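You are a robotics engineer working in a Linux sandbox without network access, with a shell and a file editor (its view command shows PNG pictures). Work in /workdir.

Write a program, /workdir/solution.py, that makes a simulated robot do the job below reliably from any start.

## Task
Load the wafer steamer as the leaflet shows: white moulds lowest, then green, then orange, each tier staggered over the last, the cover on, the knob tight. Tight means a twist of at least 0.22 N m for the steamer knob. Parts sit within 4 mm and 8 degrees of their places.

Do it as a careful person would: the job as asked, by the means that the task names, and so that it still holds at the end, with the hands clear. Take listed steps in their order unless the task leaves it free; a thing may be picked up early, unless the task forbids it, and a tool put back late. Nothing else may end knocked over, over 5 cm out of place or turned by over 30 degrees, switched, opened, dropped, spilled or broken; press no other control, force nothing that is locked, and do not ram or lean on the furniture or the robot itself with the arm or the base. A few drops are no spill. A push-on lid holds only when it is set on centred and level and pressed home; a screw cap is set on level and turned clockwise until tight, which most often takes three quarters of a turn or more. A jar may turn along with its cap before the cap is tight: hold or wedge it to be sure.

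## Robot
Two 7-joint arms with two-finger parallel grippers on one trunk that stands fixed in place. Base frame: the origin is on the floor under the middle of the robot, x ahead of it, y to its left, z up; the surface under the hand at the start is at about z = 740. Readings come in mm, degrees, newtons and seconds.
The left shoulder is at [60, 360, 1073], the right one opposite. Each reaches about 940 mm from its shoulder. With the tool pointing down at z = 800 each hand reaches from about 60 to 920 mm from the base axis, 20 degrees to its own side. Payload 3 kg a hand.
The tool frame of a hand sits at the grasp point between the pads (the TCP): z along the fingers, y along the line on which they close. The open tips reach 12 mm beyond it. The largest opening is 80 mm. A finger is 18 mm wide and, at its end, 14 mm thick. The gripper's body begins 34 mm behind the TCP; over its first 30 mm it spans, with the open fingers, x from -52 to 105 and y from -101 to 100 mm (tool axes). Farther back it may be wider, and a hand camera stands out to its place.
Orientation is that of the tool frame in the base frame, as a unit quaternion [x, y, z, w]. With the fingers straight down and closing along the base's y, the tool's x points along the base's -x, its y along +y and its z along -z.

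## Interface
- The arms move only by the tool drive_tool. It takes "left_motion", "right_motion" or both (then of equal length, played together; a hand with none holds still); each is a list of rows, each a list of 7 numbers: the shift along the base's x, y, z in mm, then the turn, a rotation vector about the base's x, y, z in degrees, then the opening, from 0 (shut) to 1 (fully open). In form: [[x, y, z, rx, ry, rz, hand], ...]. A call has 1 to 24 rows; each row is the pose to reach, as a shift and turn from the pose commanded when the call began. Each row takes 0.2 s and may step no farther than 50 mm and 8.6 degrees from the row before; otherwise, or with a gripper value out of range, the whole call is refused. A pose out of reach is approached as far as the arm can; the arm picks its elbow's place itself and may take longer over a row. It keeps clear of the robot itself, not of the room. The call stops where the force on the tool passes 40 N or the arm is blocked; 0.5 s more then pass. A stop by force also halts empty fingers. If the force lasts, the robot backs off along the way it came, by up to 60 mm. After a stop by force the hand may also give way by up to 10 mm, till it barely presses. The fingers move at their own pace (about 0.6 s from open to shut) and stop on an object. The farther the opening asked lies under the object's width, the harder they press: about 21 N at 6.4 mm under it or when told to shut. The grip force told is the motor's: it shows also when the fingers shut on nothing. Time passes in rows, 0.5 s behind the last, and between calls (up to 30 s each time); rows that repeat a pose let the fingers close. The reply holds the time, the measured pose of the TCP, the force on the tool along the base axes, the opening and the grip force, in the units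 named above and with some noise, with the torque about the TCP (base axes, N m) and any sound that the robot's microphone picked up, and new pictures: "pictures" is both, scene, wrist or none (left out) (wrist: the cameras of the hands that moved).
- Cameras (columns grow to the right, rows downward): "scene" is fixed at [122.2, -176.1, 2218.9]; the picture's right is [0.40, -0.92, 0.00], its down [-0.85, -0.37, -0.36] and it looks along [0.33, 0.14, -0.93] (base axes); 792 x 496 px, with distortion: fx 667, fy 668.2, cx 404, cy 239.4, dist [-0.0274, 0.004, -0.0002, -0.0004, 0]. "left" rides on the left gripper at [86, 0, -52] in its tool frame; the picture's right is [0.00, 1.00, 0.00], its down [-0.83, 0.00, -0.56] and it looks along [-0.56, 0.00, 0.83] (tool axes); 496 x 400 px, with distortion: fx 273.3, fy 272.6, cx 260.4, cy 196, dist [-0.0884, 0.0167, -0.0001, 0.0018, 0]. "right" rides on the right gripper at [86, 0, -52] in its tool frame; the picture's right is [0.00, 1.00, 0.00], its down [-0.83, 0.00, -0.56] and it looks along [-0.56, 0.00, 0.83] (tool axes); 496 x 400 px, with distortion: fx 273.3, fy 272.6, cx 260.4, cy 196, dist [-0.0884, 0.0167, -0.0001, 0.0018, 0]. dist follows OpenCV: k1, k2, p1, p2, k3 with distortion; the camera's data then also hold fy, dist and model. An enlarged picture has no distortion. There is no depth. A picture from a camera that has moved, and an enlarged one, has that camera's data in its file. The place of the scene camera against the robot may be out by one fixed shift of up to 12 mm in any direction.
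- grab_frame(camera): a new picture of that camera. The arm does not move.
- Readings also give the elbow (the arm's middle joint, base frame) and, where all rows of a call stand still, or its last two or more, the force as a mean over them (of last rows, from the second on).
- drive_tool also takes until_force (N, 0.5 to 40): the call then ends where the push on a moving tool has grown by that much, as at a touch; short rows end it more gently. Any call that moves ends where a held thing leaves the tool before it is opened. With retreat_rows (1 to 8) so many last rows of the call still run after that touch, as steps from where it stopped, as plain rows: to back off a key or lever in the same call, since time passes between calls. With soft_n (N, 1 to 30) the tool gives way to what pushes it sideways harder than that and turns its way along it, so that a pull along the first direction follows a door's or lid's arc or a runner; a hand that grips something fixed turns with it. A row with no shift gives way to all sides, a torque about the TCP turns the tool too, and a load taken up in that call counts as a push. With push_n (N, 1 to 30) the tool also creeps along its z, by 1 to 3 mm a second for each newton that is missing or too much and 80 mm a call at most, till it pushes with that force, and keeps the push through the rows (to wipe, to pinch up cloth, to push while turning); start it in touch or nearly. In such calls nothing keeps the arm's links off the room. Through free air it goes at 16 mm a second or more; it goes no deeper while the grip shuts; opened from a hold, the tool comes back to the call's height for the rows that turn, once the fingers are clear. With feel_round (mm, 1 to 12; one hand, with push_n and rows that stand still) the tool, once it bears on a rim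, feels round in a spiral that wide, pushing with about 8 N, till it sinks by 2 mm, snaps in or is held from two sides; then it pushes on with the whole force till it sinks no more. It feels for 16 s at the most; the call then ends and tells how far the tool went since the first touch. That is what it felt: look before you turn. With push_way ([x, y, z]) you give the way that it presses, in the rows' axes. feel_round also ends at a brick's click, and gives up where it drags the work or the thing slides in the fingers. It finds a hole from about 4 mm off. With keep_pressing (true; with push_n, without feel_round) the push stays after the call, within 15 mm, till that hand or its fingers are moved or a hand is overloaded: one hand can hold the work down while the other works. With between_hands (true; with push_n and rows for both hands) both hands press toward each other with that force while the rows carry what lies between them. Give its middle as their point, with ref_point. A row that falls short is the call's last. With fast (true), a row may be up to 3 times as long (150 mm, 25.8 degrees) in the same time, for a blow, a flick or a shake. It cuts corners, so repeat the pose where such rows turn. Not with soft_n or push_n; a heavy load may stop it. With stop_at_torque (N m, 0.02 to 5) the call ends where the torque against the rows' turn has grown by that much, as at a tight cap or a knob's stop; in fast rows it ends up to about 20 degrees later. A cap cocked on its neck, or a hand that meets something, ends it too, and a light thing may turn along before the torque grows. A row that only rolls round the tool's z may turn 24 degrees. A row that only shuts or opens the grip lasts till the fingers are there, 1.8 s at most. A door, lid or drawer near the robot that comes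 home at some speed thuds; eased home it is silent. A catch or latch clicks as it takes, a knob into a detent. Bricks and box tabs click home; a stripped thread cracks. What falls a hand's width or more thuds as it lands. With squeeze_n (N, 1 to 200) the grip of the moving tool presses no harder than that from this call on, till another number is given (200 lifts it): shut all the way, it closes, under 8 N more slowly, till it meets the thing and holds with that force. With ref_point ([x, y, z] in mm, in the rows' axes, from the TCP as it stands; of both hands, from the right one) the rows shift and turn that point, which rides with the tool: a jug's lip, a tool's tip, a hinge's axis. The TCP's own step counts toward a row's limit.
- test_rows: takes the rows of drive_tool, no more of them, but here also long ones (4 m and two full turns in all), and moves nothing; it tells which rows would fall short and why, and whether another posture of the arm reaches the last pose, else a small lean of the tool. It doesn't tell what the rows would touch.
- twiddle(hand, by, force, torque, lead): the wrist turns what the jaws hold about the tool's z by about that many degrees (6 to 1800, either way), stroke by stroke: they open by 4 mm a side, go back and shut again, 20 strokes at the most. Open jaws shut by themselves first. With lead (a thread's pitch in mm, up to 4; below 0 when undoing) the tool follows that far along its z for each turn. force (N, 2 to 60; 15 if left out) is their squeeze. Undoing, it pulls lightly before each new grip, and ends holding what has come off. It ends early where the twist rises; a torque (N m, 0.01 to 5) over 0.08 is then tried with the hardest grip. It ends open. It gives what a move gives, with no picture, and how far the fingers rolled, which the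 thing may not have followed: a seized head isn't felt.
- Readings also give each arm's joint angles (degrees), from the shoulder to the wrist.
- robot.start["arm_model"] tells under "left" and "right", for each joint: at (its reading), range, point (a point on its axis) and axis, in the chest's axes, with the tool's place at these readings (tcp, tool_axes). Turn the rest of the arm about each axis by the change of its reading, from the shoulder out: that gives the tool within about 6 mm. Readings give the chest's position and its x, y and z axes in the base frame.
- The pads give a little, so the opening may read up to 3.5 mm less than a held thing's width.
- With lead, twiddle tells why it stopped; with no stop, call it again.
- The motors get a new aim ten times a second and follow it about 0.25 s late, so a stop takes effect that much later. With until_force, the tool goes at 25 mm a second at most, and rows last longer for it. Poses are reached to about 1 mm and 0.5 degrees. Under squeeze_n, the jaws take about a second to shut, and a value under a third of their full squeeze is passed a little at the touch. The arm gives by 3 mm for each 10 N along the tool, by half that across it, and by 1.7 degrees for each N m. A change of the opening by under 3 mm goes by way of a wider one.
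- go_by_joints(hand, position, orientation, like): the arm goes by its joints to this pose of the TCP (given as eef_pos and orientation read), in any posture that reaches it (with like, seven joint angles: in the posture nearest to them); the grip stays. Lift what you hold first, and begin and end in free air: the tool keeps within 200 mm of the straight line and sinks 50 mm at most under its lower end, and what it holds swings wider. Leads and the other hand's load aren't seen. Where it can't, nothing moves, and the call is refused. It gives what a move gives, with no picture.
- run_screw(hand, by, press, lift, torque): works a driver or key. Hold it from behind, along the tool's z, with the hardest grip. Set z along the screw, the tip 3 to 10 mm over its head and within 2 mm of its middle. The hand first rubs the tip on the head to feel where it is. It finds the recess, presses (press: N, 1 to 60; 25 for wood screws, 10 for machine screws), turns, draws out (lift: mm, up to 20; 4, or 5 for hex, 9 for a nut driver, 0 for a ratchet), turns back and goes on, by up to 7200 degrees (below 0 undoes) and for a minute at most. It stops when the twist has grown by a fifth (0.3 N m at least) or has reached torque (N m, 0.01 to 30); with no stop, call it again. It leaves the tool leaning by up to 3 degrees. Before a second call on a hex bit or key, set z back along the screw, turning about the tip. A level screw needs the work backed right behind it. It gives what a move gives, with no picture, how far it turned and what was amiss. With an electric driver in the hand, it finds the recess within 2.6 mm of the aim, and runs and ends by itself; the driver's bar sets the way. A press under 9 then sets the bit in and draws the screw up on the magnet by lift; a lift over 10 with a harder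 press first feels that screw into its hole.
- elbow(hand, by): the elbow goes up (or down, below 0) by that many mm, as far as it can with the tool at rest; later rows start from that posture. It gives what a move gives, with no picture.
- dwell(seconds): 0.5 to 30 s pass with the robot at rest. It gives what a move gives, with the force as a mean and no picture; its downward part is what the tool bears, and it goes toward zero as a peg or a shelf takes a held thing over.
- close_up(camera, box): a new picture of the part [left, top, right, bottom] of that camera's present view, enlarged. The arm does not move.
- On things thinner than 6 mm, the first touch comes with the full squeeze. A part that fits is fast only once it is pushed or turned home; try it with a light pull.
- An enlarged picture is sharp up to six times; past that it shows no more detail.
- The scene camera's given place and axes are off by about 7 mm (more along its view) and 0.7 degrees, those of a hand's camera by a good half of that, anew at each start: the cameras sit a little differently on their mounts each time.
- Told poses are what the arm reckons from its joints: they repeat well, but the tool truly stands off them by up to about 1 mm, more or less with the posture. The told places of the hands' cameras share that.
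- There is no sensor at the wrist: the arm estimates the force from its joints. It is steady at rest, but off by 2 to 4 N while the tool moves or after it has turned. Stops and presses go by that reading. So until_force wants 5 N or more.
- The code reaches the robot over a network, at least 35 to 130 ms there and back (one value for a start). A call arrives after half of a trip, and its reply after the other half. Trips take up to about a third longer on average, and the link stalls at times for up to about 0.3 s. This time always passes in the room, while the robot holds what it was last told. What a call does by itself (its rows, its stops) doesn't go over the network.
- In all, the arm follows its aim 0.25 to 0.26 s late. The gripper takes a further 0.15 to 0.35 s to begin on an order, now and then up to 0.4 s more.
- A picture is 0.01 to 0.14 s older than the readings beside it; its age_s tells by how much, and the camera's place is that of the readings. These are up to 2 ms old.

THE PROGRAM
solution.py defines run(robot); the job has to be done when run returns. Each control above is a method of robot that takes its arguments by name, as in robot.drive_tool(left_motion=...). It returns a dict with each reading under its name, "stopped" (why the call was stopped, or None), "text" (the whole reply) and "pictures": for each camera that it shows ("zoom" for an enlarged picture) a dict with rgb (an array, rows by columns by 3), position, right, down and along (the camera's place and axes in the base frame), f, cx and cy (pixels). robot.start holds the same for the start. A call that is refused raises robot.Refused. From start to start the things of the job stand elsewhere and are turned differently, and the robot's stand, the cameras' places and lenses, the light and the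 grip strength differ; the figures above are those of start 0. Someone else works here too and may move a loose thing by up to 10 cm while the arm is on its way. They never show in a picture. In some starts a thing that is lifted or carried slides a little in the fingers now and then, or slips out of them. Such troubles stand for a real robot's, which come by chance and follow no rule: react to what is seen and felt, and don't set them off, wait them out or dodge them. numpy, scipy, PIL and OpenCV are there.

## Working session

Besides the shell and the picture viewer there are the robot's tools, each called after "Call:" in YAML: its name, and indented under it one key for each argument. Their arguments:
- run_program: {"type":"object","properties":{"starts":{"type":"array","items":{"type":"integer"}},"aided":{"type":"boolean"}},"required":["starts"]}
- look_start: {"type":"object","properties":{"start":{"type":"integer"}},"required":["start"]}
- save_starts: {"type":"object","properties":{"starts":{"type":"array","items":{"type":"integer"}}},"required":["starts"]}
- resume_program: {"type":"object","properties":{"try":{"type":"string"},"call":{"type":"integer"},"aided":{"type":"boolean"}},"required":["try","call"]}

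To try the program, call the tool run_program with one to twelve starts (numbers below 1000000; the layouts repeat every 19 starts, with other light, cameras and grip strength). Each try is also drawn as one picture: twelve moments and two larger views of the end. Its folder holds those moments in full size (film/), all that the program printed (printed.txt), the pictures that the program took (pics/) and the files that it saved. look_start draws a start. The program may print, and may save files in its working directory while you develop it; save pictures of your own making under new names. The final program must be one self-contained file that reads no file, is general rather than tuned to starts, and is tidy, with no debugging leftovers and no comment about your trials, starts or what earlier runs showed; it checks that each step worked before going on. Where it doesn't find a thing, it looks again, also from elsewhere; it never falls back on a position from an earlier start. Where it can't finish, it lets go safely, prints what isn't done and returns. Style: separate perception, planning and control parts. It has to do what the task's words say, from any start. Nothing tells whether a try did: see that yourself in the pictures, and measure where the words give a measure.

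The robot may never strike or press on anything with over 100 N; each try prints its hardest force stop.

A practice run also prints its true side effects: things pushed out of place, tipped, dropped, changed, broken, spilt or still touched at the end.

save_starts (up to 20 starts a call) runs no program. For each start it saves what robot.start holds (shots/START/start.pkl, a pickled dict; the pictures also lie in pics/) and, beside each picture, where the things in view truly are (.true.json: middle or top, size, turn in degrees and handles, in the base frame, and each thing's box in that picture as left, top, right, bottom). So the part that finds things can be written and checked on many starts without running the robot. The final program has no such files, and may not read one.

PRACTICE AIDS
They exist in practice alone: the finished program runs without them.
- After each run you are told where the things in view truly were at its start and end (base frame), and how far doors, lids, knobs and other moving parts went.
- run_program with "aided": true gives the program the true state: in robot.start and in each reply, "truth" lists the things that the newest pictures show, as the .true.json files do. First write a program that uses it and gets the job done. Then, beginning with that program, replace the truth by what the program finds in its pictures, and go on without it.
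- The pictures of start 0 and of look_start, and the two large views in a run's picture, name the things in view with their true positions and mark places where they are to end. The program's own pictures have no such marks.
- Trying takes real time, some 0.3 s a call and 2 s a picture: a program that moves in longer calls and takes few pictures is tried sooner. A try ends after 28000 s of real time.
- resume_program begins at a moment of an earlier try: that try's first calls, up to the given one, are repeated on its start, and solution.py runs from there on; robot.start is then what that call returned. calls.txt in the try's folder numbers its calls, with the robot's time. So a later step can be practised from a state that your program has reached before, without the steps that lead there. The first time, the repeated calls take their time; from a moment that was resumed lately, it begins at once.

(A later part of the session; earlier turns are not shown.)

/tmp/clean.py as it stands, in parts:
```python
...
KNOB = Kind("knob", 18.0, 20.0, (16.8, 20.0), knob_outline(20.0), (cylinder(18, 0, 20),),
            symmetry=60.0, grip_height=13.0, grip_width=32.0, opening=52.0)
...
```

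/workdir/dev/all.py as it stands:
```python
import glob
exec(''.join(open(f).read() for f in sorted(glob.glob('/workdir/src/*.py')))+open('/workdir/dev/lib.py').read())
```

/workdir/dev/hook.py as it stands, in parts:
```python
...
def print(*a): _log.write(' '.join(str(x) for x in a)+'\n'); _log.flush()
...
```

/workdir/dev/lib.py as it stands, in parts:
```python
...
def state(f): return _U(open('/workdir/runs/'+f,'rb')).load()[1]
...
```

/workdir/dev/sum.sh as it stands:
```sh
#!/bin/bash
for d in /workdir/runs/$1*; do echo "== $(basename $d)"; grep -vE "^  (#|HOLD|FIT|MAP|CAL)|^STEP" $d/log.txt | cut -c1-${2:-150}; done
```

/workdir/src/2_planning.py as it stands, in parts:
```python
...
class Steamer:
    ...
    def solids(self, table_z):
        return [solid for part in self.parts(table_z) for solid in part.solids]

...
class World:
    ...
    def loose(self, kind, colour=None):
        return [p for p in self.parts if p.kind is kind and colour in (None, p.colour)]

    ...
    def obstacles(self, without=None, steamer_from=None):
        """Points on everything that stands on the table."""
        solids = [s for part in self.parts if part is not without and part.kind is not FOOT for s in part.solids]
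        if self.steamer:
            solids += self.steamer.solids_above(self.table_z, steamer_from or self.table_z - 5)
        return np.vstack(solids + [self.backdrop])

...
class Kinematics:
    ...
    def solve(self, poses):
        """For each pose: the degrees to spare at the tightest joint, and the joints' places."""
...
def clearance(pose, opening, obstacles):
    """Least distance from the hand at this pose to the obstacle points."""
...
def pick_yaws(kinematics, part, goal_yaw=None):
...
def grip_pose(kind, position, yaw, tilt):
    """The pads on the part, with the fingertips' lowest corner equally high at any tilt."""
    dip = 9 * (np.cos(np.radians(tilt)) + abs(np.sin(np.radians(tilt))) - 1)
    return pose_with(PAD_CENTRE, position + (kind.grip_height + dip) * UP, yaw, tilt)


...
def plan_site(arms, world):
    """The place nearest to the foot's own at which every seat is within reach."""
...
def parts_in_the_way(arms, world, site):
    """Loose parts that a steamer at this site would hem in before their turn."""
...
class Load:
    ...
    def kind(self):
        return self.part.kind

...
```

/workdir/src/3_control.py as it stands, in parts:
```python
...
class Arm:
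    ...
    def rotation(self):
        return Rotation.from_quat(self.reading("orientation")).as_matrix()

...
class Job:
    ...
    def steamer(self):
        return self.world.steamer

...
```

Call:
run_program:
  starts: [68,14,65,41,216,47]
  aided: true

```text
start 68: the program ran to its end; ended at 1185 s after 599 calls; force stops 1, the hardest at 40 N; side effects: none; picture: runs/033_start68/film.png
truly, at the start (base frame, mm): steamer foot middle [638.0, -44.0, 810.0], turned -87.0 degrees; steamer leaf middle [471.0, 70.0, 756.0], turned 178.0 degrees; white sago mould middle [508.0, -76.0, 749.0], turned 71.0 degrees; white sago mould middle [620.0, -585.0, 749.0], turned -8.0 degrees; white sago mould middle [433.0, -403.0, 749.0], turned -109.0 degrees; steamer leaf middle [681.0, 185.0, 756.0], turned -42.0 degrees; green sago mould middle [454.0, -298.0, 749.0], turned -96.0 degrees; green sago mould middle [481.0, -188.0, 749.0], turned -72.0 degrees; green sago mould middle [640.0, -421.0, 749.0], turned 21.0 degrees; steamer leaf middle [612.0, 420.0, 756.0], turned 65.0 degrees; orange sago mould middle [538.0, -270.0, 749.0], turned -79.0 degrees; orange sago mould middle [517.0, -383.0, 749.0], turned 162.0 degrees; orange sago mould middle [453.0, -552.0, 749.0], turned 114.0 degrees; drip cover middle [686.0, -238.0, 751.0], turned 8.0 degrees; steamer knob middle [415.0, -58.0, 750.0], turned -35.0 degrees
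truly, at the end (base frame, mm): steamer foot middle [637.0, -45.0, 810.0], turned -87.0 degrees; steamer leaf middle [631.0, -34.0, 774.0], turned -147.0 degrees; white sago mould middle [610.0, -2.0, 770.0], turned 110.0 degrees; white sago mould middle [614.0, -89.0, 770.0], turned -8.0 degrees; white sago mould middle [433.0, -403.0, 749.0], turned -109.0 degrees; steamer leaf middle [625.0, -45.0, 806.0], turned -87.0 degrees; green sago mould middle [661.0, -1.0, 802.0], turned 34.0 degrees; green sago mould middle [588.0, -47.0, 802.0], turned -33.0 degrees; green sago mould middle [687.0, -43.0, 770.0], turned 20.0 degrees; steamer leaf middle [726.0, 197.0, 756.0], turned 161.0 degrees; orange sago mould middle [538.0, -270.0, 749.0], turned -79.0 degrees; orange sago mould middle [517.0, -383.0, 749.0], turned 162.0 degrees; orange sago mould middle [453.0, -552.0, 749.0], turned 114.0 degrees; drip cover middle [686.0, -238.0, 751.0], turned 8.0 degrees; steamer knob middle [415.0, -58.0, 750.0], turned -35.0 degrees
GAVE UP green mould 3

start 14: the program ran to its end; ended at 768 s after 348 calls; force stops 0; side effects: none; picture: runs/033_start14/film.png
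truly, at the start (base frame, mm): steamer foot middle [740.0, 90.0, 810.0], turned 94.0 degrees; steamer leaf middle [536.0, 272.0, 756.0], turned -86.0 degrees; white sago mould middle [495.0, 102.0, 749.0], turned 83.0 degrees; white sago mould middle [508.0, -167.0, 749.0], turned -83.0 degrees; white sago mould middle [682.0, -398.0, 749.0], turned 110.0 degrees; steamer leaf middle [721.0, 296.0, 756.0], turned -45.0 degrees; green sago mould middle [524.0, -64.0, 749.0], turned 136.0 degrees; green sago mould middle [853.0, -256.0, 749.0], turned 41.0 degrees; green sago mould middle [711.0, -245.0, 749.0], turned 159.0 degrees; steamer leaf middle [638.0, 539.0, 756.0], turned -95.0 degrees; orange sago mould middle [588.0, -149.0, 749.0], turned -103.0 degrees; orange sago mould middle [473.0, -280.0, 749.0], turned -169.0 degrees; orange sago mould middle [565.0, -278.0, 749.0], turned 23.0 degrees; drip cover middle [734.0, -103.0, 751.0], turned -89.0 degrees; steamer knob middle [621.0, 57.0, 750.0], turned -76.0 degrees
truly, at the end (base frame, mm): steamer foot middle [741.0, 89.0, 810.0], turned 92.0 degrees; steamer leaf middle [728.0, 88.0, 806.0], turned -85.0 degrees; white sago mould middle [714.0, 131.0, 770.0], turned 152.0 degrees; white sago mould middle [791.0, 91.0, 770.0], turned -85.0 degrees; white sago mould middle [717.0, 45.0, 770.0], turned -102.0 degrees; steamer leaf middle [735.0, 78.0, 774.0], turned -28.0 degrees; green sago mould middle [763.0, 134.0, 802.0], turned 147.0 degrees; green sago mould middle [691.0, 85.0, 802.0], turned -140.0 degrees; steamer leaf middle [734.0, 100.0, 838.0], turned -148.0 degrees; drip cover middle [741.0, 89.0, 859.0], turned -36.0 degrees; steamer knob middle [741.0, 89.0, 880.0], turned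 -115.0 degrees

start 65: the program ran to its end; ended at 791 s after 335 calls; force stops 0; side effects: none; picture: runs/033_start65/film.png
truly, at the start (base frame, mm): steamer foot middle [651.0, -52.0, 810.0], turned -103.0 degrees; steamer leaf middle [549.0, 169.0, 756.0], turned -86.0 degrees; white sago mould middle [796.0, -54.0, 749.0], turned 97.0 degrees; white sago mould middle [482.0, -233.0, 749.0], turned -171.0 degrees; white sago mould middle [487.0, -431.0, 749.0], turned 41.0 degrees; steamer leaf middle [765.0, 160.0, 756.0], turned 15.0 degrees; green sago mould middle [773.0, -534.0, 749.0], turned 26.0 degrees; green sago mould middle [595.0, -210.0, 749.0], turned -91.0 degrees; green sago mould middle [856.0, -413.0, 749.0], turned 170.0 degrees; steamer leaf middle [747.0, 415.0, 756.0], turned 50.0 degrees; orange sago mould middle [524.0, -133.0, 749.0], turned 3.0 degrees; orange sago mould middle [537.0, -324.0, 749.0], turned 74.0 degrees; orange sago mould middle [596.0, -585.0, 749.0], turned 137.0 degrees; drip cover middle [746.0, -268.0, 751.0], turned -86.0 degrees; steamer knob middle [490.0, 1.0, 750.0], turned -100.0 degrees
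truly, at the end (base frame, mm): steamer foot middle [652.0, -53.0, 810.0], turned -103.0 degrees; steamer leaf middle [649.0, -41.0, 774.0], turned -163.0 degrees; white sago mould middle [637.0, -4.0, 770.0], turned 57.0 degrees; white sago mould middle [701.0, -64.0, 770.0], turned 139.0 degrees; white sago mould middle [618.0, -89.0, 770.0], turned -19.0 degrees; steamer leaf middle [656.0, -65.0, 806.0], turned 17.0 degrees; green sago mould middle [686.0, -16.0, 802.0], turned 26.0 degrees; green sago mould middle [603.0, -41.0, 802.0], turned -41.0 degrees; green sago mould middle [666.0, -99.0, 802.0], turned -120.0 degrees; steamer leaf middle [648.0, -41.0, 838.0], turned -164.0 degrees; orange sago mould middle [637.0, -6.0, 834.0], turned -97.0 degrees; orange sago mould middle [617.0, -90.0, 834.0], turned -163.0 degrees; drip cover middle [651.0, -53.0, 859.0], turned -89.0 degrees; steamer knob middle [652.0, -53.0, 880.0], turned -128.0 degrees

start 41: the program ran to its end; ended at 890 s after 389 calls; force stops 0; side effects: none; picture: runs/033_start41/film.png
truly, at the start (base frame, mm): steamer foot middle [805.0, 136.0, 810.0], turned 13.0 degrees; steamer leaf middle [598.0, 310.0, 756.0], turned -85.0 degrees; white sago mould middle [521.0, 23.0, 749.0], turned -172.0 degrees; white sago mould middle [545.0, -376.0, 749.0], turned -179.0 degrees; white sago mould middle [671.0, -256.0, 749.0], turned 17.0 degrees; steamer leaf middle [796.0, 369.0, 756.0], turned 86.0 degrees; green sago mould middle [548.0, -90.0, 749.0], turned 64.0 degrees; green sago mould middle [613.0, 0.0, 749.0], turned -5.0 degrees; green sago mould middle [824.0, -281.0, 749.0], turned 144.0 degrees; steamer leaf middle [812.0, 632.0, 756.0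], turned -62.0 degrees; orange sago mould middle [608.0, -175.0, 749.0], turned 8.0 degrees; orange sago mould middle [574.0, -253.0, 749.0], turned -79.0 degrees; orange sago mould middle [630.0, -82.0, 749.0], turned 179.0 degrees; drip cover middle [778.0, -56.0, 751.0], turned -90.0 degrees; steamer knob middle [683.0, 147.0, 750.0], turned 120.0 degrees
truly, at the end (base frame, mm): steamer foot middle [761.0, 147.0, 810.0], turned 5.0 degrees; steamer leaf middle [750.0, 152.0, 806.0], turned -115.0 degrees; white sago mould middle [719.0, 119.0, 770.0], turned -56.0 degrees; white sago mould middle [757.0, 197.0, 770.0], turned 70.0 degrees; steamer leaf middle [772.0, 141.0, 774.0], turned 64.0 degrees; green sago mould middle [716.0, 168.0, 802.0], turned 27.0 degrees; green sago mould middle [765.0, 97.0, 802.0], turned 116.0 degrees; drip cover middle [761.0, 146.0, 859.0], turned -131.0 degrees; steamer knob middle [761.0, 147.0, 880.0], turned 82.0 degrees

start 216: the program ran to its end; ended at 823 s after 366 calls; force stops 0; side effects: none; picture: runs/033_start216/film.png
truly, at the start (base frame, mm): steamer foot middle [658.0, 108.0, 810.0], turned 1.0 degrees; steamer leaf middle [458.0, 314.0, 756.0], turned -90.0 degrees; white sago mould middle [449.0, 167.0, 749.0], turned -63.0 degrees; white sago mould middle [522.0, -407.0, 749.0], turned 54.0 degrees; white sago mould middle [464.0, -252.0, 749.0], turned -96.0 degrees; steamer leaf middle [671.0, 296.0, 756.0], turned -45.0 degrees; green sago mould middle [800.0, -312.0, 749.0], turned -6.0 degrees; green sago mould middle [517.0, 44.0, 749.0], turned 32.0 degrees; green sago mould middle [545.0, -113.0, 749.0], turned 81.0 degrees; steamer leaf middle [576.0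, 549.0, 756.0], turned -68.0 degrees; orange sago mould middle [449.0, -51.0, 749.0], turned -174.0 degrees; orange sago mould middle [437.0, -389.0, 749.0], turned -9.0 degrees; orange sago mould middle [579.0, -306.0, 749.0], turned -106.0 degrees; drip cover middle [717.0, -73.0, 751.0], turned -92.0 degrees; steamer knob middle [445.0, 71.0, 750.0], turned 99.0 degrees
truly, at the end (base frame, mm): steamer foot middle [653.0, 109.0, 810.0], turned -2.0 degrees; steamer leaf middle [642.0, 115.0, 806.0], turned -116.0 degrees; white sago mould middle [653.0, 159.0, 770.0], turned -4.0 degrees; white sago mould middle [610.0, 84.0, 770.0], turned -141.0 degrees; white sago mould middle [697.0, 85.0, 770.0], turned -101.0 degrees; steamer leaf middle [642.0, 103.0, 774.0], turned -60.0 degrees; green sago mould middle [608.0, 131.0, 802.0], turned -13.0 degrees; green sago mould middle [657.0, 59.0, 802.0], turned -14.0 degrees; green sago mould middle [695.0, 138.0, 802.0], turned 94.0 degrees; steamer leaf middle [643.0, 103.0, 838.0], turned -60.0 degrees; orange sago mould middle [653.0, 159.0, 834.0], turned -119.0 degrees; orange sago mould middle [610.0, 86.0, 834.0], turned -101.0 degrees; drip cover middle [654.0, 110.0, 859.0], turned -99.0 degrees; steamer knob middle [653.0, 109.0, 880.0], turned 61.0 degrees

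start 47: the program ran to its end; ended at 199 s after 97 calls; force stops 0; side effects: none; picture: runs/033_start47/film.png
truly, at the start (base frame, mm): steamer foot middle [763.0, 121.0, 810.0], turned -91.0 degrees; steamer leaf middle [639.0, 321.0, 756.0], turned -83.0 degrees; white sago mould middle [678.0, -24.0, 749.0], turned -36.0 degrees; white sago mould middle [573.0, -333.0, 749.0], turned 105.0 degrees; white sago mould middle [674.0, -191.0, 749.0], turned -7.0 degrees; steamer leaf middle [827.0, 317.0, 756.0], turned 3.0 degrees; green sago mould middle [633.0, 128.0, 749.0], turned 38.0 degrees; green sago mould middle [914.0, -245.0, 749.0], turned -166.0 degrees; green sago mould middle [764.0, -275.0, 749.0], turned -104.0 degrees; steamer leaf middle [751.0, 521.0, 756.0], turned 82.0 degrees; orange sago mould middle [654.0, -115.0, 749.0], turned 4.0 degrees; orange sago mould middle [657.0, -274.0, 749.0], turned 52.0 degrees; orange sago mould middle [815.0, -386.0, 749.0], turned 109.0 degrees; drip cover middle [854.0, -75.0, 751.0], turned -91.0 degrees; steamer knob middle [900.0, 155.0, 750.0], turned 99.0 degrees
truly, at the end (base frame, mm): steamer foot middle [763.0, 121.0, 810.0], turned -91.0 degrees; steamer leaf middle [639.0, 321.0, 756.0], turned -83.0 degrees; white sago mould middle [678.0, -24.0, 749.0], turned -36.0 degrees; white sago mould middle [573.0, -333.0, 749.0], turned 105.0 degrees; white sago mould middle [674.0, -191.0, 749.0], turned -7.0 degrees; steamer leaf middle [827.0, 317.0, 756.0], turned 3.0 degrees; green sago mould middle [633.0, 128.0, 749.0], turned 38.0 degrees; green sago mould middle [914.0, -245.0, 749.0], turned -166.0 degrees; green sago mould middle [764.0, -275.0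, 749.0], turned -104.0 degrees; steamer leaf middle [751.0, 521.0, 756.0], turned 82.0 degrees; orange sago mould middle [654.0, -115.0, 749.0], turned 4.0 degrees; orange sago mould middle [657.0, -274.0, 749.0], turned 52.0 degrees; orange sago mould middle [815.0, -386.0, 749.0], turned 109.0 degrees; drip cover middle [854.0, -75.0, 751.0], turned -91.0 degrees; steamer knob middle [900.0, 155.0, 750.0], turned 99.0 degrees
GAVE UP making room
```

```bash
cd /workdir; dev/sum.sh 033 130 | grep -v -E "PERCHED|FALLEN"; grep -E "FIT|CAL|MAP" runs/033_start47/log.txt | cut -c1-500 | head -12
```

```text
== 033_start14
  TWIST 0.3
  TWIST 0.48
The knob went 17 degrees past the cover; its last twist read 0.48 N m.
END after call 347 real 1040
== 033_start216
green mould 1: the mould left the fingers
  TWIST 0.24
  TWIST 0.38
The knob went 18 degrees past the cover; its last twist read 0.38 N m.
END after call 364 real 1166
== 033_start41
  TWIST 0.35
  TWIST 0.35
The knob went 22 degrees past the cover; its last twist read 0.35 N m.
END after call 388 real 1194
== 033_start47
making room: a part or its place is out of reach
making room: a part or its place is out of reach
making room: a part or its place is out of reach
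making room: a part or its place is out of reach
making room: a part or its place is out of reach
making room: a part or its place is out of reach
making room: a part or its place is out of reach
making room: a part or its place is out of reach
GAVE UP
END after call 94 real 235
== 033_start65
  TWIST 0.59
The knob went 12 degrees past the cover; its last twist read 0.59 N m.
END after call 333 real 1090
== 033_start68
white mould 3: the mould is not white
leaf 2: the leaf does not go down the rod
leaf 2: the leaf is not seen where it was
leaf 2: the leaf is not seen where it was
leaf 2: the leaf does not go down the rod
green mould 2: the fingers missed the mould
green mould 2: the mould met something above its seat
green mould 3: no green mould is to be seen
green mould 3: no green mould is to be seen
green mould 3: no green mould is to be seen
green mould 3: no green mould is to be seen
green mould 3: no green mould is to be seen
green mould 3: no green mould is to be seen
green mould 3: no green mould is to be seen
green mould 3: no green mould is to be seen
GAVE UP
END after call 598 real 1385
  CAL left [ 0.09  4.99 -6.36  0.32  0.14 -0.05] 738.23
  CAL right [ 3.32  4.61 -1.22 -0.03  0.29 -0.11] 739.94
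  MAP [('white', 574, -334), ('orange', 654, -116), ('orange', 659, -275), ('cover', 853, -76), ('green', 764, -276), ('white', 673, -192), ('orange', 816, -386), ('foot', 761, 123), ('green', 633, 127), ('white', 677, -25), ('green', 916, -247), ('leaf', 652, 322), ('leaf', 739, 521), ('leaf', 826, 328), ('knob', 900, 154)] (np.float64(-538.0), np.float64(730.0)) [ 970.   -208.    739.09] [1372.1   272.   1019.09]
  FIT 19 fit_level [763.1  119.96 738.23] yaw 0.0 lean [0. 0.] sup 1.00 vis 1.00
  FIT 20 fit_rod [763.24 119.78 737.86] yaw -0.9 lean [0. 0.] sup 1.00 vis 1.00
  FIT 22 fit_level [762.81 119.9  738.23] yaw 0.0 lean [0. 0.] sup 1.00 vis 1.00
  FIT 23 fit_rod [762.92 119.68 738.08] yaw -0.9 lean [0. 0.] sup 1.00 vis 1.00
  FIT 25 fit_level [762.99 120.12 738.23] yaw 0.0 lean [0. 0.] sup 1.00 vis 1.00
  FIT 26 fit_rod [763.   119.59 737.95] yaw -0.8 lean [0. 0.] sup 1.00 vis 1.00
  FIT 28 fit_level [763.05 120.01 738.23] yaw 0.0 lean [0. 0.] sup 1.00 vis 1.00
  FIT 29 fit_rod [762.91 119.57 737.86] yaw -0.8 lean [0. 0.] sup 1.00 vis 1.00
  FIT 31 fit_level [763.3  119.86 738.23] yaw 0.0 lean [0. 0.] sup 1.00 vis 1.00
```

```bash
cd /workdir && cat > dev/why.py <<'EOF'
exec(open('/workdir/dev/all.py').read())
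job=state('033_start47/state_end.pkl'); w=job.world; K=[a.kinematics for a in job.arms]
site=plan_site(K,w); print(site,w.steamer.centre,[ (p.kind.name,p.position.round()) for p in parts_in_the_way(K,w,site)])
p=w.loose(KNOB)[0]
print(K[0].shoulder,K[0].low,K[0].high)
for k in K[:1]:
  for tilt in (0,15,-15,-24,-34,30,44):
    poses=[grip_pose(KNOB,p.position,y,tilt) for y in pick_yaws(k,p)]
    sp,j=k.solve(poses)
    print(tilt,' | '.join(f'{q.yaw:.0f}: sp{s:.0f} st{clearance(q,52,np.vstack(w.steamer.solids(w.table_z))):.0f} bd{clearance(q,52,w.backdrop):.0f} w{np.linalg.norm(w.obstacles(p)[:,None]-np.array([jj[5],q.position-210*q.rotation[:,2]]),axis=-1).min():.0f}' for q,s,jj in zip(poses,sp,j)))
b=w.backdrop; print(b[(abs(b[:,1]-152)<1)&(b[:,2]<900)][:30].round()[:,[0,2]].tolist())
EOF
python3 dev/why.py; python3 -c "
import pickle,glob
for f in sorted(glob.glob('/workdir/runs/033_start47/fits/*.truth')):
    t=[x for x in pickle.load(open(f,'rb')) if x['name']=='leaflet']
    if t: print(t); break"
```

```text
[762.49 119.72 738.09] [762.49 119.72 738.09] [('knob', array([900., 154., 738.]))]
[  59.96  360.02 1073.1 ] [-152.  -87. -152.   42. -115.   14. -197.] [152.  87. 152. 162. 115. 167. 107.]
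0 -201: sp-90 st44 bd19 w110 | -141: sp-90 st53 bd34 w110 | -81: sp-90 st27 bd16 w112 | -21: sp-90 st44 bd65 w113 | 39: sp-90 st39 bd37 w113 | 99: sp-90 st27 bd16 w112
15 -201: sp-90 st42 bd45 w96 | -141: sp-90 st42 bd47 w85 | -81: sp-90 st26 bd15 w106 | -21: sp-90 st45 bd50 w120 | 39: sp-90 st50 bd29 w104 | 99: sp-90 st29 bd21 w133
-15 -201: sp-90 st45 bd3 w115 | -141: sp-90 st51 bd6 w118 | -81: sp-90 st29 bd21 w131 | -21: sp-90 st27 bd78 w126 | 39: sp-90 st2 bd47 w101 | 99: sp-90 st26 bd15 w116
-24 -201: sp-90 st44 bd0 w92 | -141: sp-90 st50 bd0 w124 | -81: sp-90 st28 bd22 w139 | -21: sp-8 st9 bd77 w84 | 39: sp-90 st0 bd52 w98 | 99: sp-90 st26 bd12 w105
-34 -201: sp-90 st44 bd0 w73 | -141: sp-90 st50 bd0 w95 | -81: sp-90 st28 bd23 w160 | -21: sp3 st0 bd77 w91 | 39: sp-90 st0 bd55 w51 | 99: sp-90 st24 bd11 w148
30 -201: sp-36 st26 bd74 w89 | -141: sp-90 st11 bd54 w79 | -81: sp-90 st25 bd11 w117 | -21: sp-90 st44 bd28 w87 | 39: sp-90 st50 bd22 w106 | 99: sp-90 st28 bd23 w147
44 -201: sp-12 st0 bd77 w88 | -141: sp-90 st9 bd59 w47 | -81: sp-90 st23 bd8 w40 | -21: sp-90 st44 bd0 w39 | 39: sp-90 st50 bd2 w69 | 99: sp-90 st23 bd19 w145
[[1000.0, 739.0], [1040.0, 739.0], [1080.0, 739.0], [1120.0, 739.0], [1160.0, 739.0], [1010.0, 759.0], [1050.0, 759.0], [1090.0, 759.0], [1130.0, 759.0], [1170.0, 759.0], [1019.0, 779.0], [1059.0, 779.0], [1099.0, 779.0], [1139.0, 779.0], [1179.0, 779.0], [1029.0, 799.0], [1069.0, 799.0], [1109.0, 799.0], [1149.0, 799.0], [1189.0, 799.0], [1038.0, 819.0], [1078.0, 819.0], [1118.0, 819.0], [1158.0, 819.0], [1198.0, 819.0], [1048.0, 839.0], [1088.0, 839.0], [1128.0, 839.0], [1168.0, 839.0], [1057.0, 859.0]]
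[{'name': 'leaflet', 'centre': [1083.0, 41.0, 873.0], 'size': [420.0, 193.0, 265.0], 'yaw': -97.0, 'tilt': 0, 'foot_top_z': [740.0, 1005.0]}]
```

```bash
cd /workdir && ls && wc -l src/*.py && cat src/0_head.py
```

```text
__pycache__
dev
pics
runs
shots
solution.py
solution_v027.py
src
src_v019
start0
  234 src/0_head.py
  542 src/1_perception.py
  479 src/2_planning.py
  718 src/3_control.py
 1973 total
"""Load the wafer steamer: three staggered tiers of moulds, the cover, the knob.

Lengths are in mm, angles in degrees, forces in N. A part's own frame has its origin
in the middle of its underside, with z up.
"""
import contextlib
import copy
import itertools
from dataclasses import dataclass, field, replace

import cv2
import numpy as np
from scipy import ndimage
from scipy.optimize import least_squares
from scipy.spatial.transform import Rotation

# =====================================================================================
# Geometry of the parts and of the hand
# =====================================================================================

NOMINAL_TABLE_Z = 740.0
TIER_COLOURS = ("white", "green", "orange")
UP = np.array([0.0, 0.0, 1.0])

COLLAR_TOP, HEX_TOP, ROD_TOP = 18.0, 110.0, 140.0
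HEX_RADIUS, THREAD_RADIUS, TIP_RADIUS, THREAD_PITCH = 5.75, 4.0, 3.0, 1.25
SEAT_DISTANCE, LOBE_RADIUS, PLATE_TOP, SEAT_RING_TOP = 50.0, 33.0, 3.0, 7.0
TIER_HEIGHT, HUB_RADIUS, BORE_RADIUS = 32.0, 12.0, 6.1
COVER_SEAT, KNOB_SEAT, KNOB_START = 108.0, 130.0, 137.5     # heights of their undersides
FILLING_RADIUS, FILLING_TOP = 22.8, 17.3
TIGHT_TWIST = 0.22                                          # N m


def about_z(angle):
    return Rotation.from_rotvec(np.multiply.outer(angle, UP), degrees=True).as_matrix()


def about_y(angle):
    return Rotation.from_rotvec(np.multiply.outer(angle, [0.0, 1.0, 0.0]), degrees=True).as_matrix()


def heading(angle):
    """Level unit vector(s) at this angle from the x axis."""
    angle = np.radians(angle)
    return np.stack([np.cos(angle), np.sin(angle), np.zeros_like(angle)], axis=-1)


def bearing(vector):
    return float(np.degrees(np.arctan2(vector[1], vector[0])))


def wrap(angle, period=360.0):
    return (angle + period / 2) % period - period / 2


def level_distance(a, b):
    return np.linalg.norm(np.asarray(a)[..., :2] - np.asarray(b)[..., :2], axis=-1)


def at_height(point, z):
    return np.array([point[0], point[1], z], float)


def circle(radius, z, count=48, centre=(0, 0, 0), arc=(0, 360), hole=False):
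    """An outline: rows of a point and of the direction that leads off the material."""
    out = heading(arc[0] + (np.arange(count) + 0.5) * (arc[1] - arc[0]) / count)
    return np.hstack([centre + radius * out + z * UP, -out if hole else out])


def hexagon(radius, z, hole=False):
    """Outline of a hexagon with a corner on the x axis."""
    side = np.repeat(np.arange(6) * 60.0, 6)
    share = np.tile(np.linspace(0.1, 0.9, 6), 6)[:, None]
    points = radius * ((1 - share) * heading(side) + share * heading(side + 60)) + z * UP
    return np.hstack([points, heading(side + (210 if hole else 30))])


def knob_outline(z):
    angle = np.arange(0.0, 360.0, 5.0)
    radius = 16.8 + 1.2 * np.cos(np.radians(6 * angle))
    lean = np.degrees(np.arctan2(7.2 * np.sin(np.radians(6 * angle)), radius))
    return np.hstack([radius[:, None] * heading(angle) + z * UP, heading(angle + lean)])


def lobe_outline(angle, filled=False):
    centre = SEAT_DISTANCE * heading(angle)
    if filled:
        return circle(LOBE_RADIUS, PLATE_TOP, 28, centre, (angle - 82, angle + 82))
    holes = [circle(2.8, PLATE_TOP, 8, centre + 14 * heading(angle + 30 + 60 * k), hole=True) for k in range(6)]
    return np.vstack([circle(LOBE_RADIUS, PLATE_TOP, 40, centre, (angle - 130, angle + 130)), *holes])


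def cylinder(radius, bottom, top, centre=(0, 0, 0)):
    """Points on the side and the top of an upright cylinder."""
    step = min(radius, 10.0)
    rings = [(radius, z) for z in np.arange(top, bottom - 0.1, -step)] + [(radius, bottom)]
    rings += [(r, top) for r in np.arange(radius - 14, 0, -14)]
    return np.vstack([circle(r, z, max(8, int(0.7 * r)), centre)[:, :3] for r, z in rings])


@dataclass(frozen=True, eq=False)
class Kind:
    """The shape of one kind of part, and where the pads take it."""
    name: str
    radius: float
    height: float
    disc: tuple             # radius and height of the circle by which it is spotted
    outline: np.ndarray     # edges that stand out against the table
    solids: tuple
    symmetry: float = 0.0   # the turn that leaves it the same; 0 if it is round
    grip_height: float = 0.0
    grip_width: float = 0.0
    opening: float = 0.0


LOBES = (0.0, 120.0, 240.0)
FOOT = Kind("foot", 68.0, ROD_TOP, (66.0, 5.0), circle(66.0, 5.0, 72),
            (cylinder(68, 0, 5), cylinder(HEX_RADIUS, 5, HEX_TOP), cylinder(THREAD_RADIUS, HEX_TOP, ROD_TOP)),
            grip_height=50.0, grip_width=10.0, opening=40.0)
LEAF = Kind("leaf", 83.0, TIER_HEIGHT, (LOBE_RADIUS, PLATE_TOP),
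            np.vstack([lobe_outline(a) for a in LOBES] + [hexagon(BORE_RADIUS, TIER_HEIGHT, hole=True)]),
            (cylinder(HUB_RADIUS, 0, TIER_HEIGHT),
             *(cylinder(LOBE_RADIUS, 0, SEAT_RING_TOP, SEAT_DISTANCE * heading(a)) for a in LOBES)),
            symmetry=120.0, grip_height=23.5, grip_width=24.0, opening=46.0)
MOULD = Kind("mould", 26.5, 18.0, (26.5, 18.0), circle(26.5, 18.0), (cylinder(26.5, 0, 18),),
             grip_height=16.0, grip_width=53.0, opening=68.0)
COVER = Kind("cover", 86.0, 22.0, (85.0, 3.5),
             np.vstack([circle(85.0, 3.5, 72), circle(4.5, 21.3, 16, hole=True)]),
             (cylinder(86, 0, 4), cylinder(55, 4, 7), cylinder(13, 7, 22)),
             grip_height=20.0, grip_width=26.0, opening=48.0)
KNOB = Kind("knob", 18.0, 20.0, (16.8, 20.0), knob_outline(20.0), (cylinder(18, 0, 20),),
            symmetry=60.0, grip_height=13.0, grip_width=32.0, opening=52.0)

PAD_CENTRE = np.array([0.0, 0.0, 3.0])
CAMERA_MOUNT = np.array([86.0, 0.0, -52.0])
CAMERA_AXIS = np.array([-0.562, 0.0, 0.827])
FULL_OPENING = 80.0

# Boxes in the tool frame, each as its x, y and z range.
HAND_BOXES = np.array([
    [(-21, 21), (-104, 104), (-130, -34)],      # body
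    [(-26, 26), (-60, 60), (-112, -62)],
    [(-32, 32), (-32, 32), (-112, -88)],        # flange
    [(-52, -20), (-26, 26), (-84, -44)],        # box on the back
    [(28, 58), (-6, 6), (-100, -76)],           # camera bar
    [(58, 85), (-6, 6), (-88, -66)],
    [(76, 113), (-14, 14), (-82, -46)],         # camera
    [(-45, 45), (-45, 45), (-260, -110)],       # wrist
    [(0, 85), (0, 90), (-160, -110)],
], float)


def finger_boxes(opening):
    half = opening / 2
    return np.array([box for sign in (-1, 1) for box in (
        [(-9, 9), sorted((sign * half, sign * (half + 14))), (-8, 12)],
        [(-11, 11), sorted((sign * (half + 6), sign * (half + 27))), (-36, -8)])], float)


@dataclass(eq=False)
class Part:
    """A part and where it was seen."""
    kind: Kind
    position: np.ndarray
    yaw: float = 0.0
    tints: list = field(default_factory=list)
    lean: tuple = (0.0, 0.0, 0.0)       # a rotation vector, for a part that has fallen onto something

    @property
    def perched(self):
        return any(self.lean)

    @property
    def rotation(self):
        return Rotation.from_rotvec(self.lean, degrees=True).as_matrix() @ about_z(self.yaw)

    @property
    def colour(self):
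        return colour_name(self.tints) if self.tints else None

    @property
    def top(self):
        return self.position + self.kind.height * self.rotation[:, 2]

    @property
    def upright_position(self):
        """Where the part would stand if it were swung upright about its grip."""
        return self.position + self.kind.grip_height * (self.rotation[:, 2] - UP)

    @property
    def lobes(self):
        return self.position + SEAT_DISTANCE * heading(self.yaw + np.array(LOBES))

    @property
    def solids(self):
        return [self.position + solid @ self.rotation.T for solid in self.kind.solids]

    def is_at(self, position, yaw=None):
        turn = 0.0 if yaw is None else wrap(self.yaw - yaw, self.kind.symmetry)
        return (level_distance(self.position, position) < 3 and abs(self.position[2] - position[2]) < 3
                and np.linalg.norm(self.lean) < 4 and abs(turn) < 8)


@dataclass(frozen=True, eq=False)
class ToolPose:
    """A pose of the tool with the closing line level.

    At yaw 0 the camera is on the robot's side; the yaw is not wrapped, so that it tells
    which way round the wrist has turned. A positive tilt raises the camera's side.
    """
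    position: np.ndarray
    yaw: float = 0.0
    tilt: float = 0.0

    @property
    def rotation(self):
        return tool_rotation(self.yaw, self.tilt)

    def shifted(self, by):
        return replace(self, position=self.position + by)

    def raised(self, by):
        return self.shifted(by * UP)


def tool_rotation(yaw, tilt):
    return about_z(yaw) @ about_y(tilt) @ np.diag([-1.0, 1.0, -1.0])


def pose_with(tool_point, at, yaw, tilt):
    """The pose that brings a point of the tool frame to a place."""
    return ToolPose(at - tool_rotation(yaw, tilt) @ tool_point, yaw, tilt)
```

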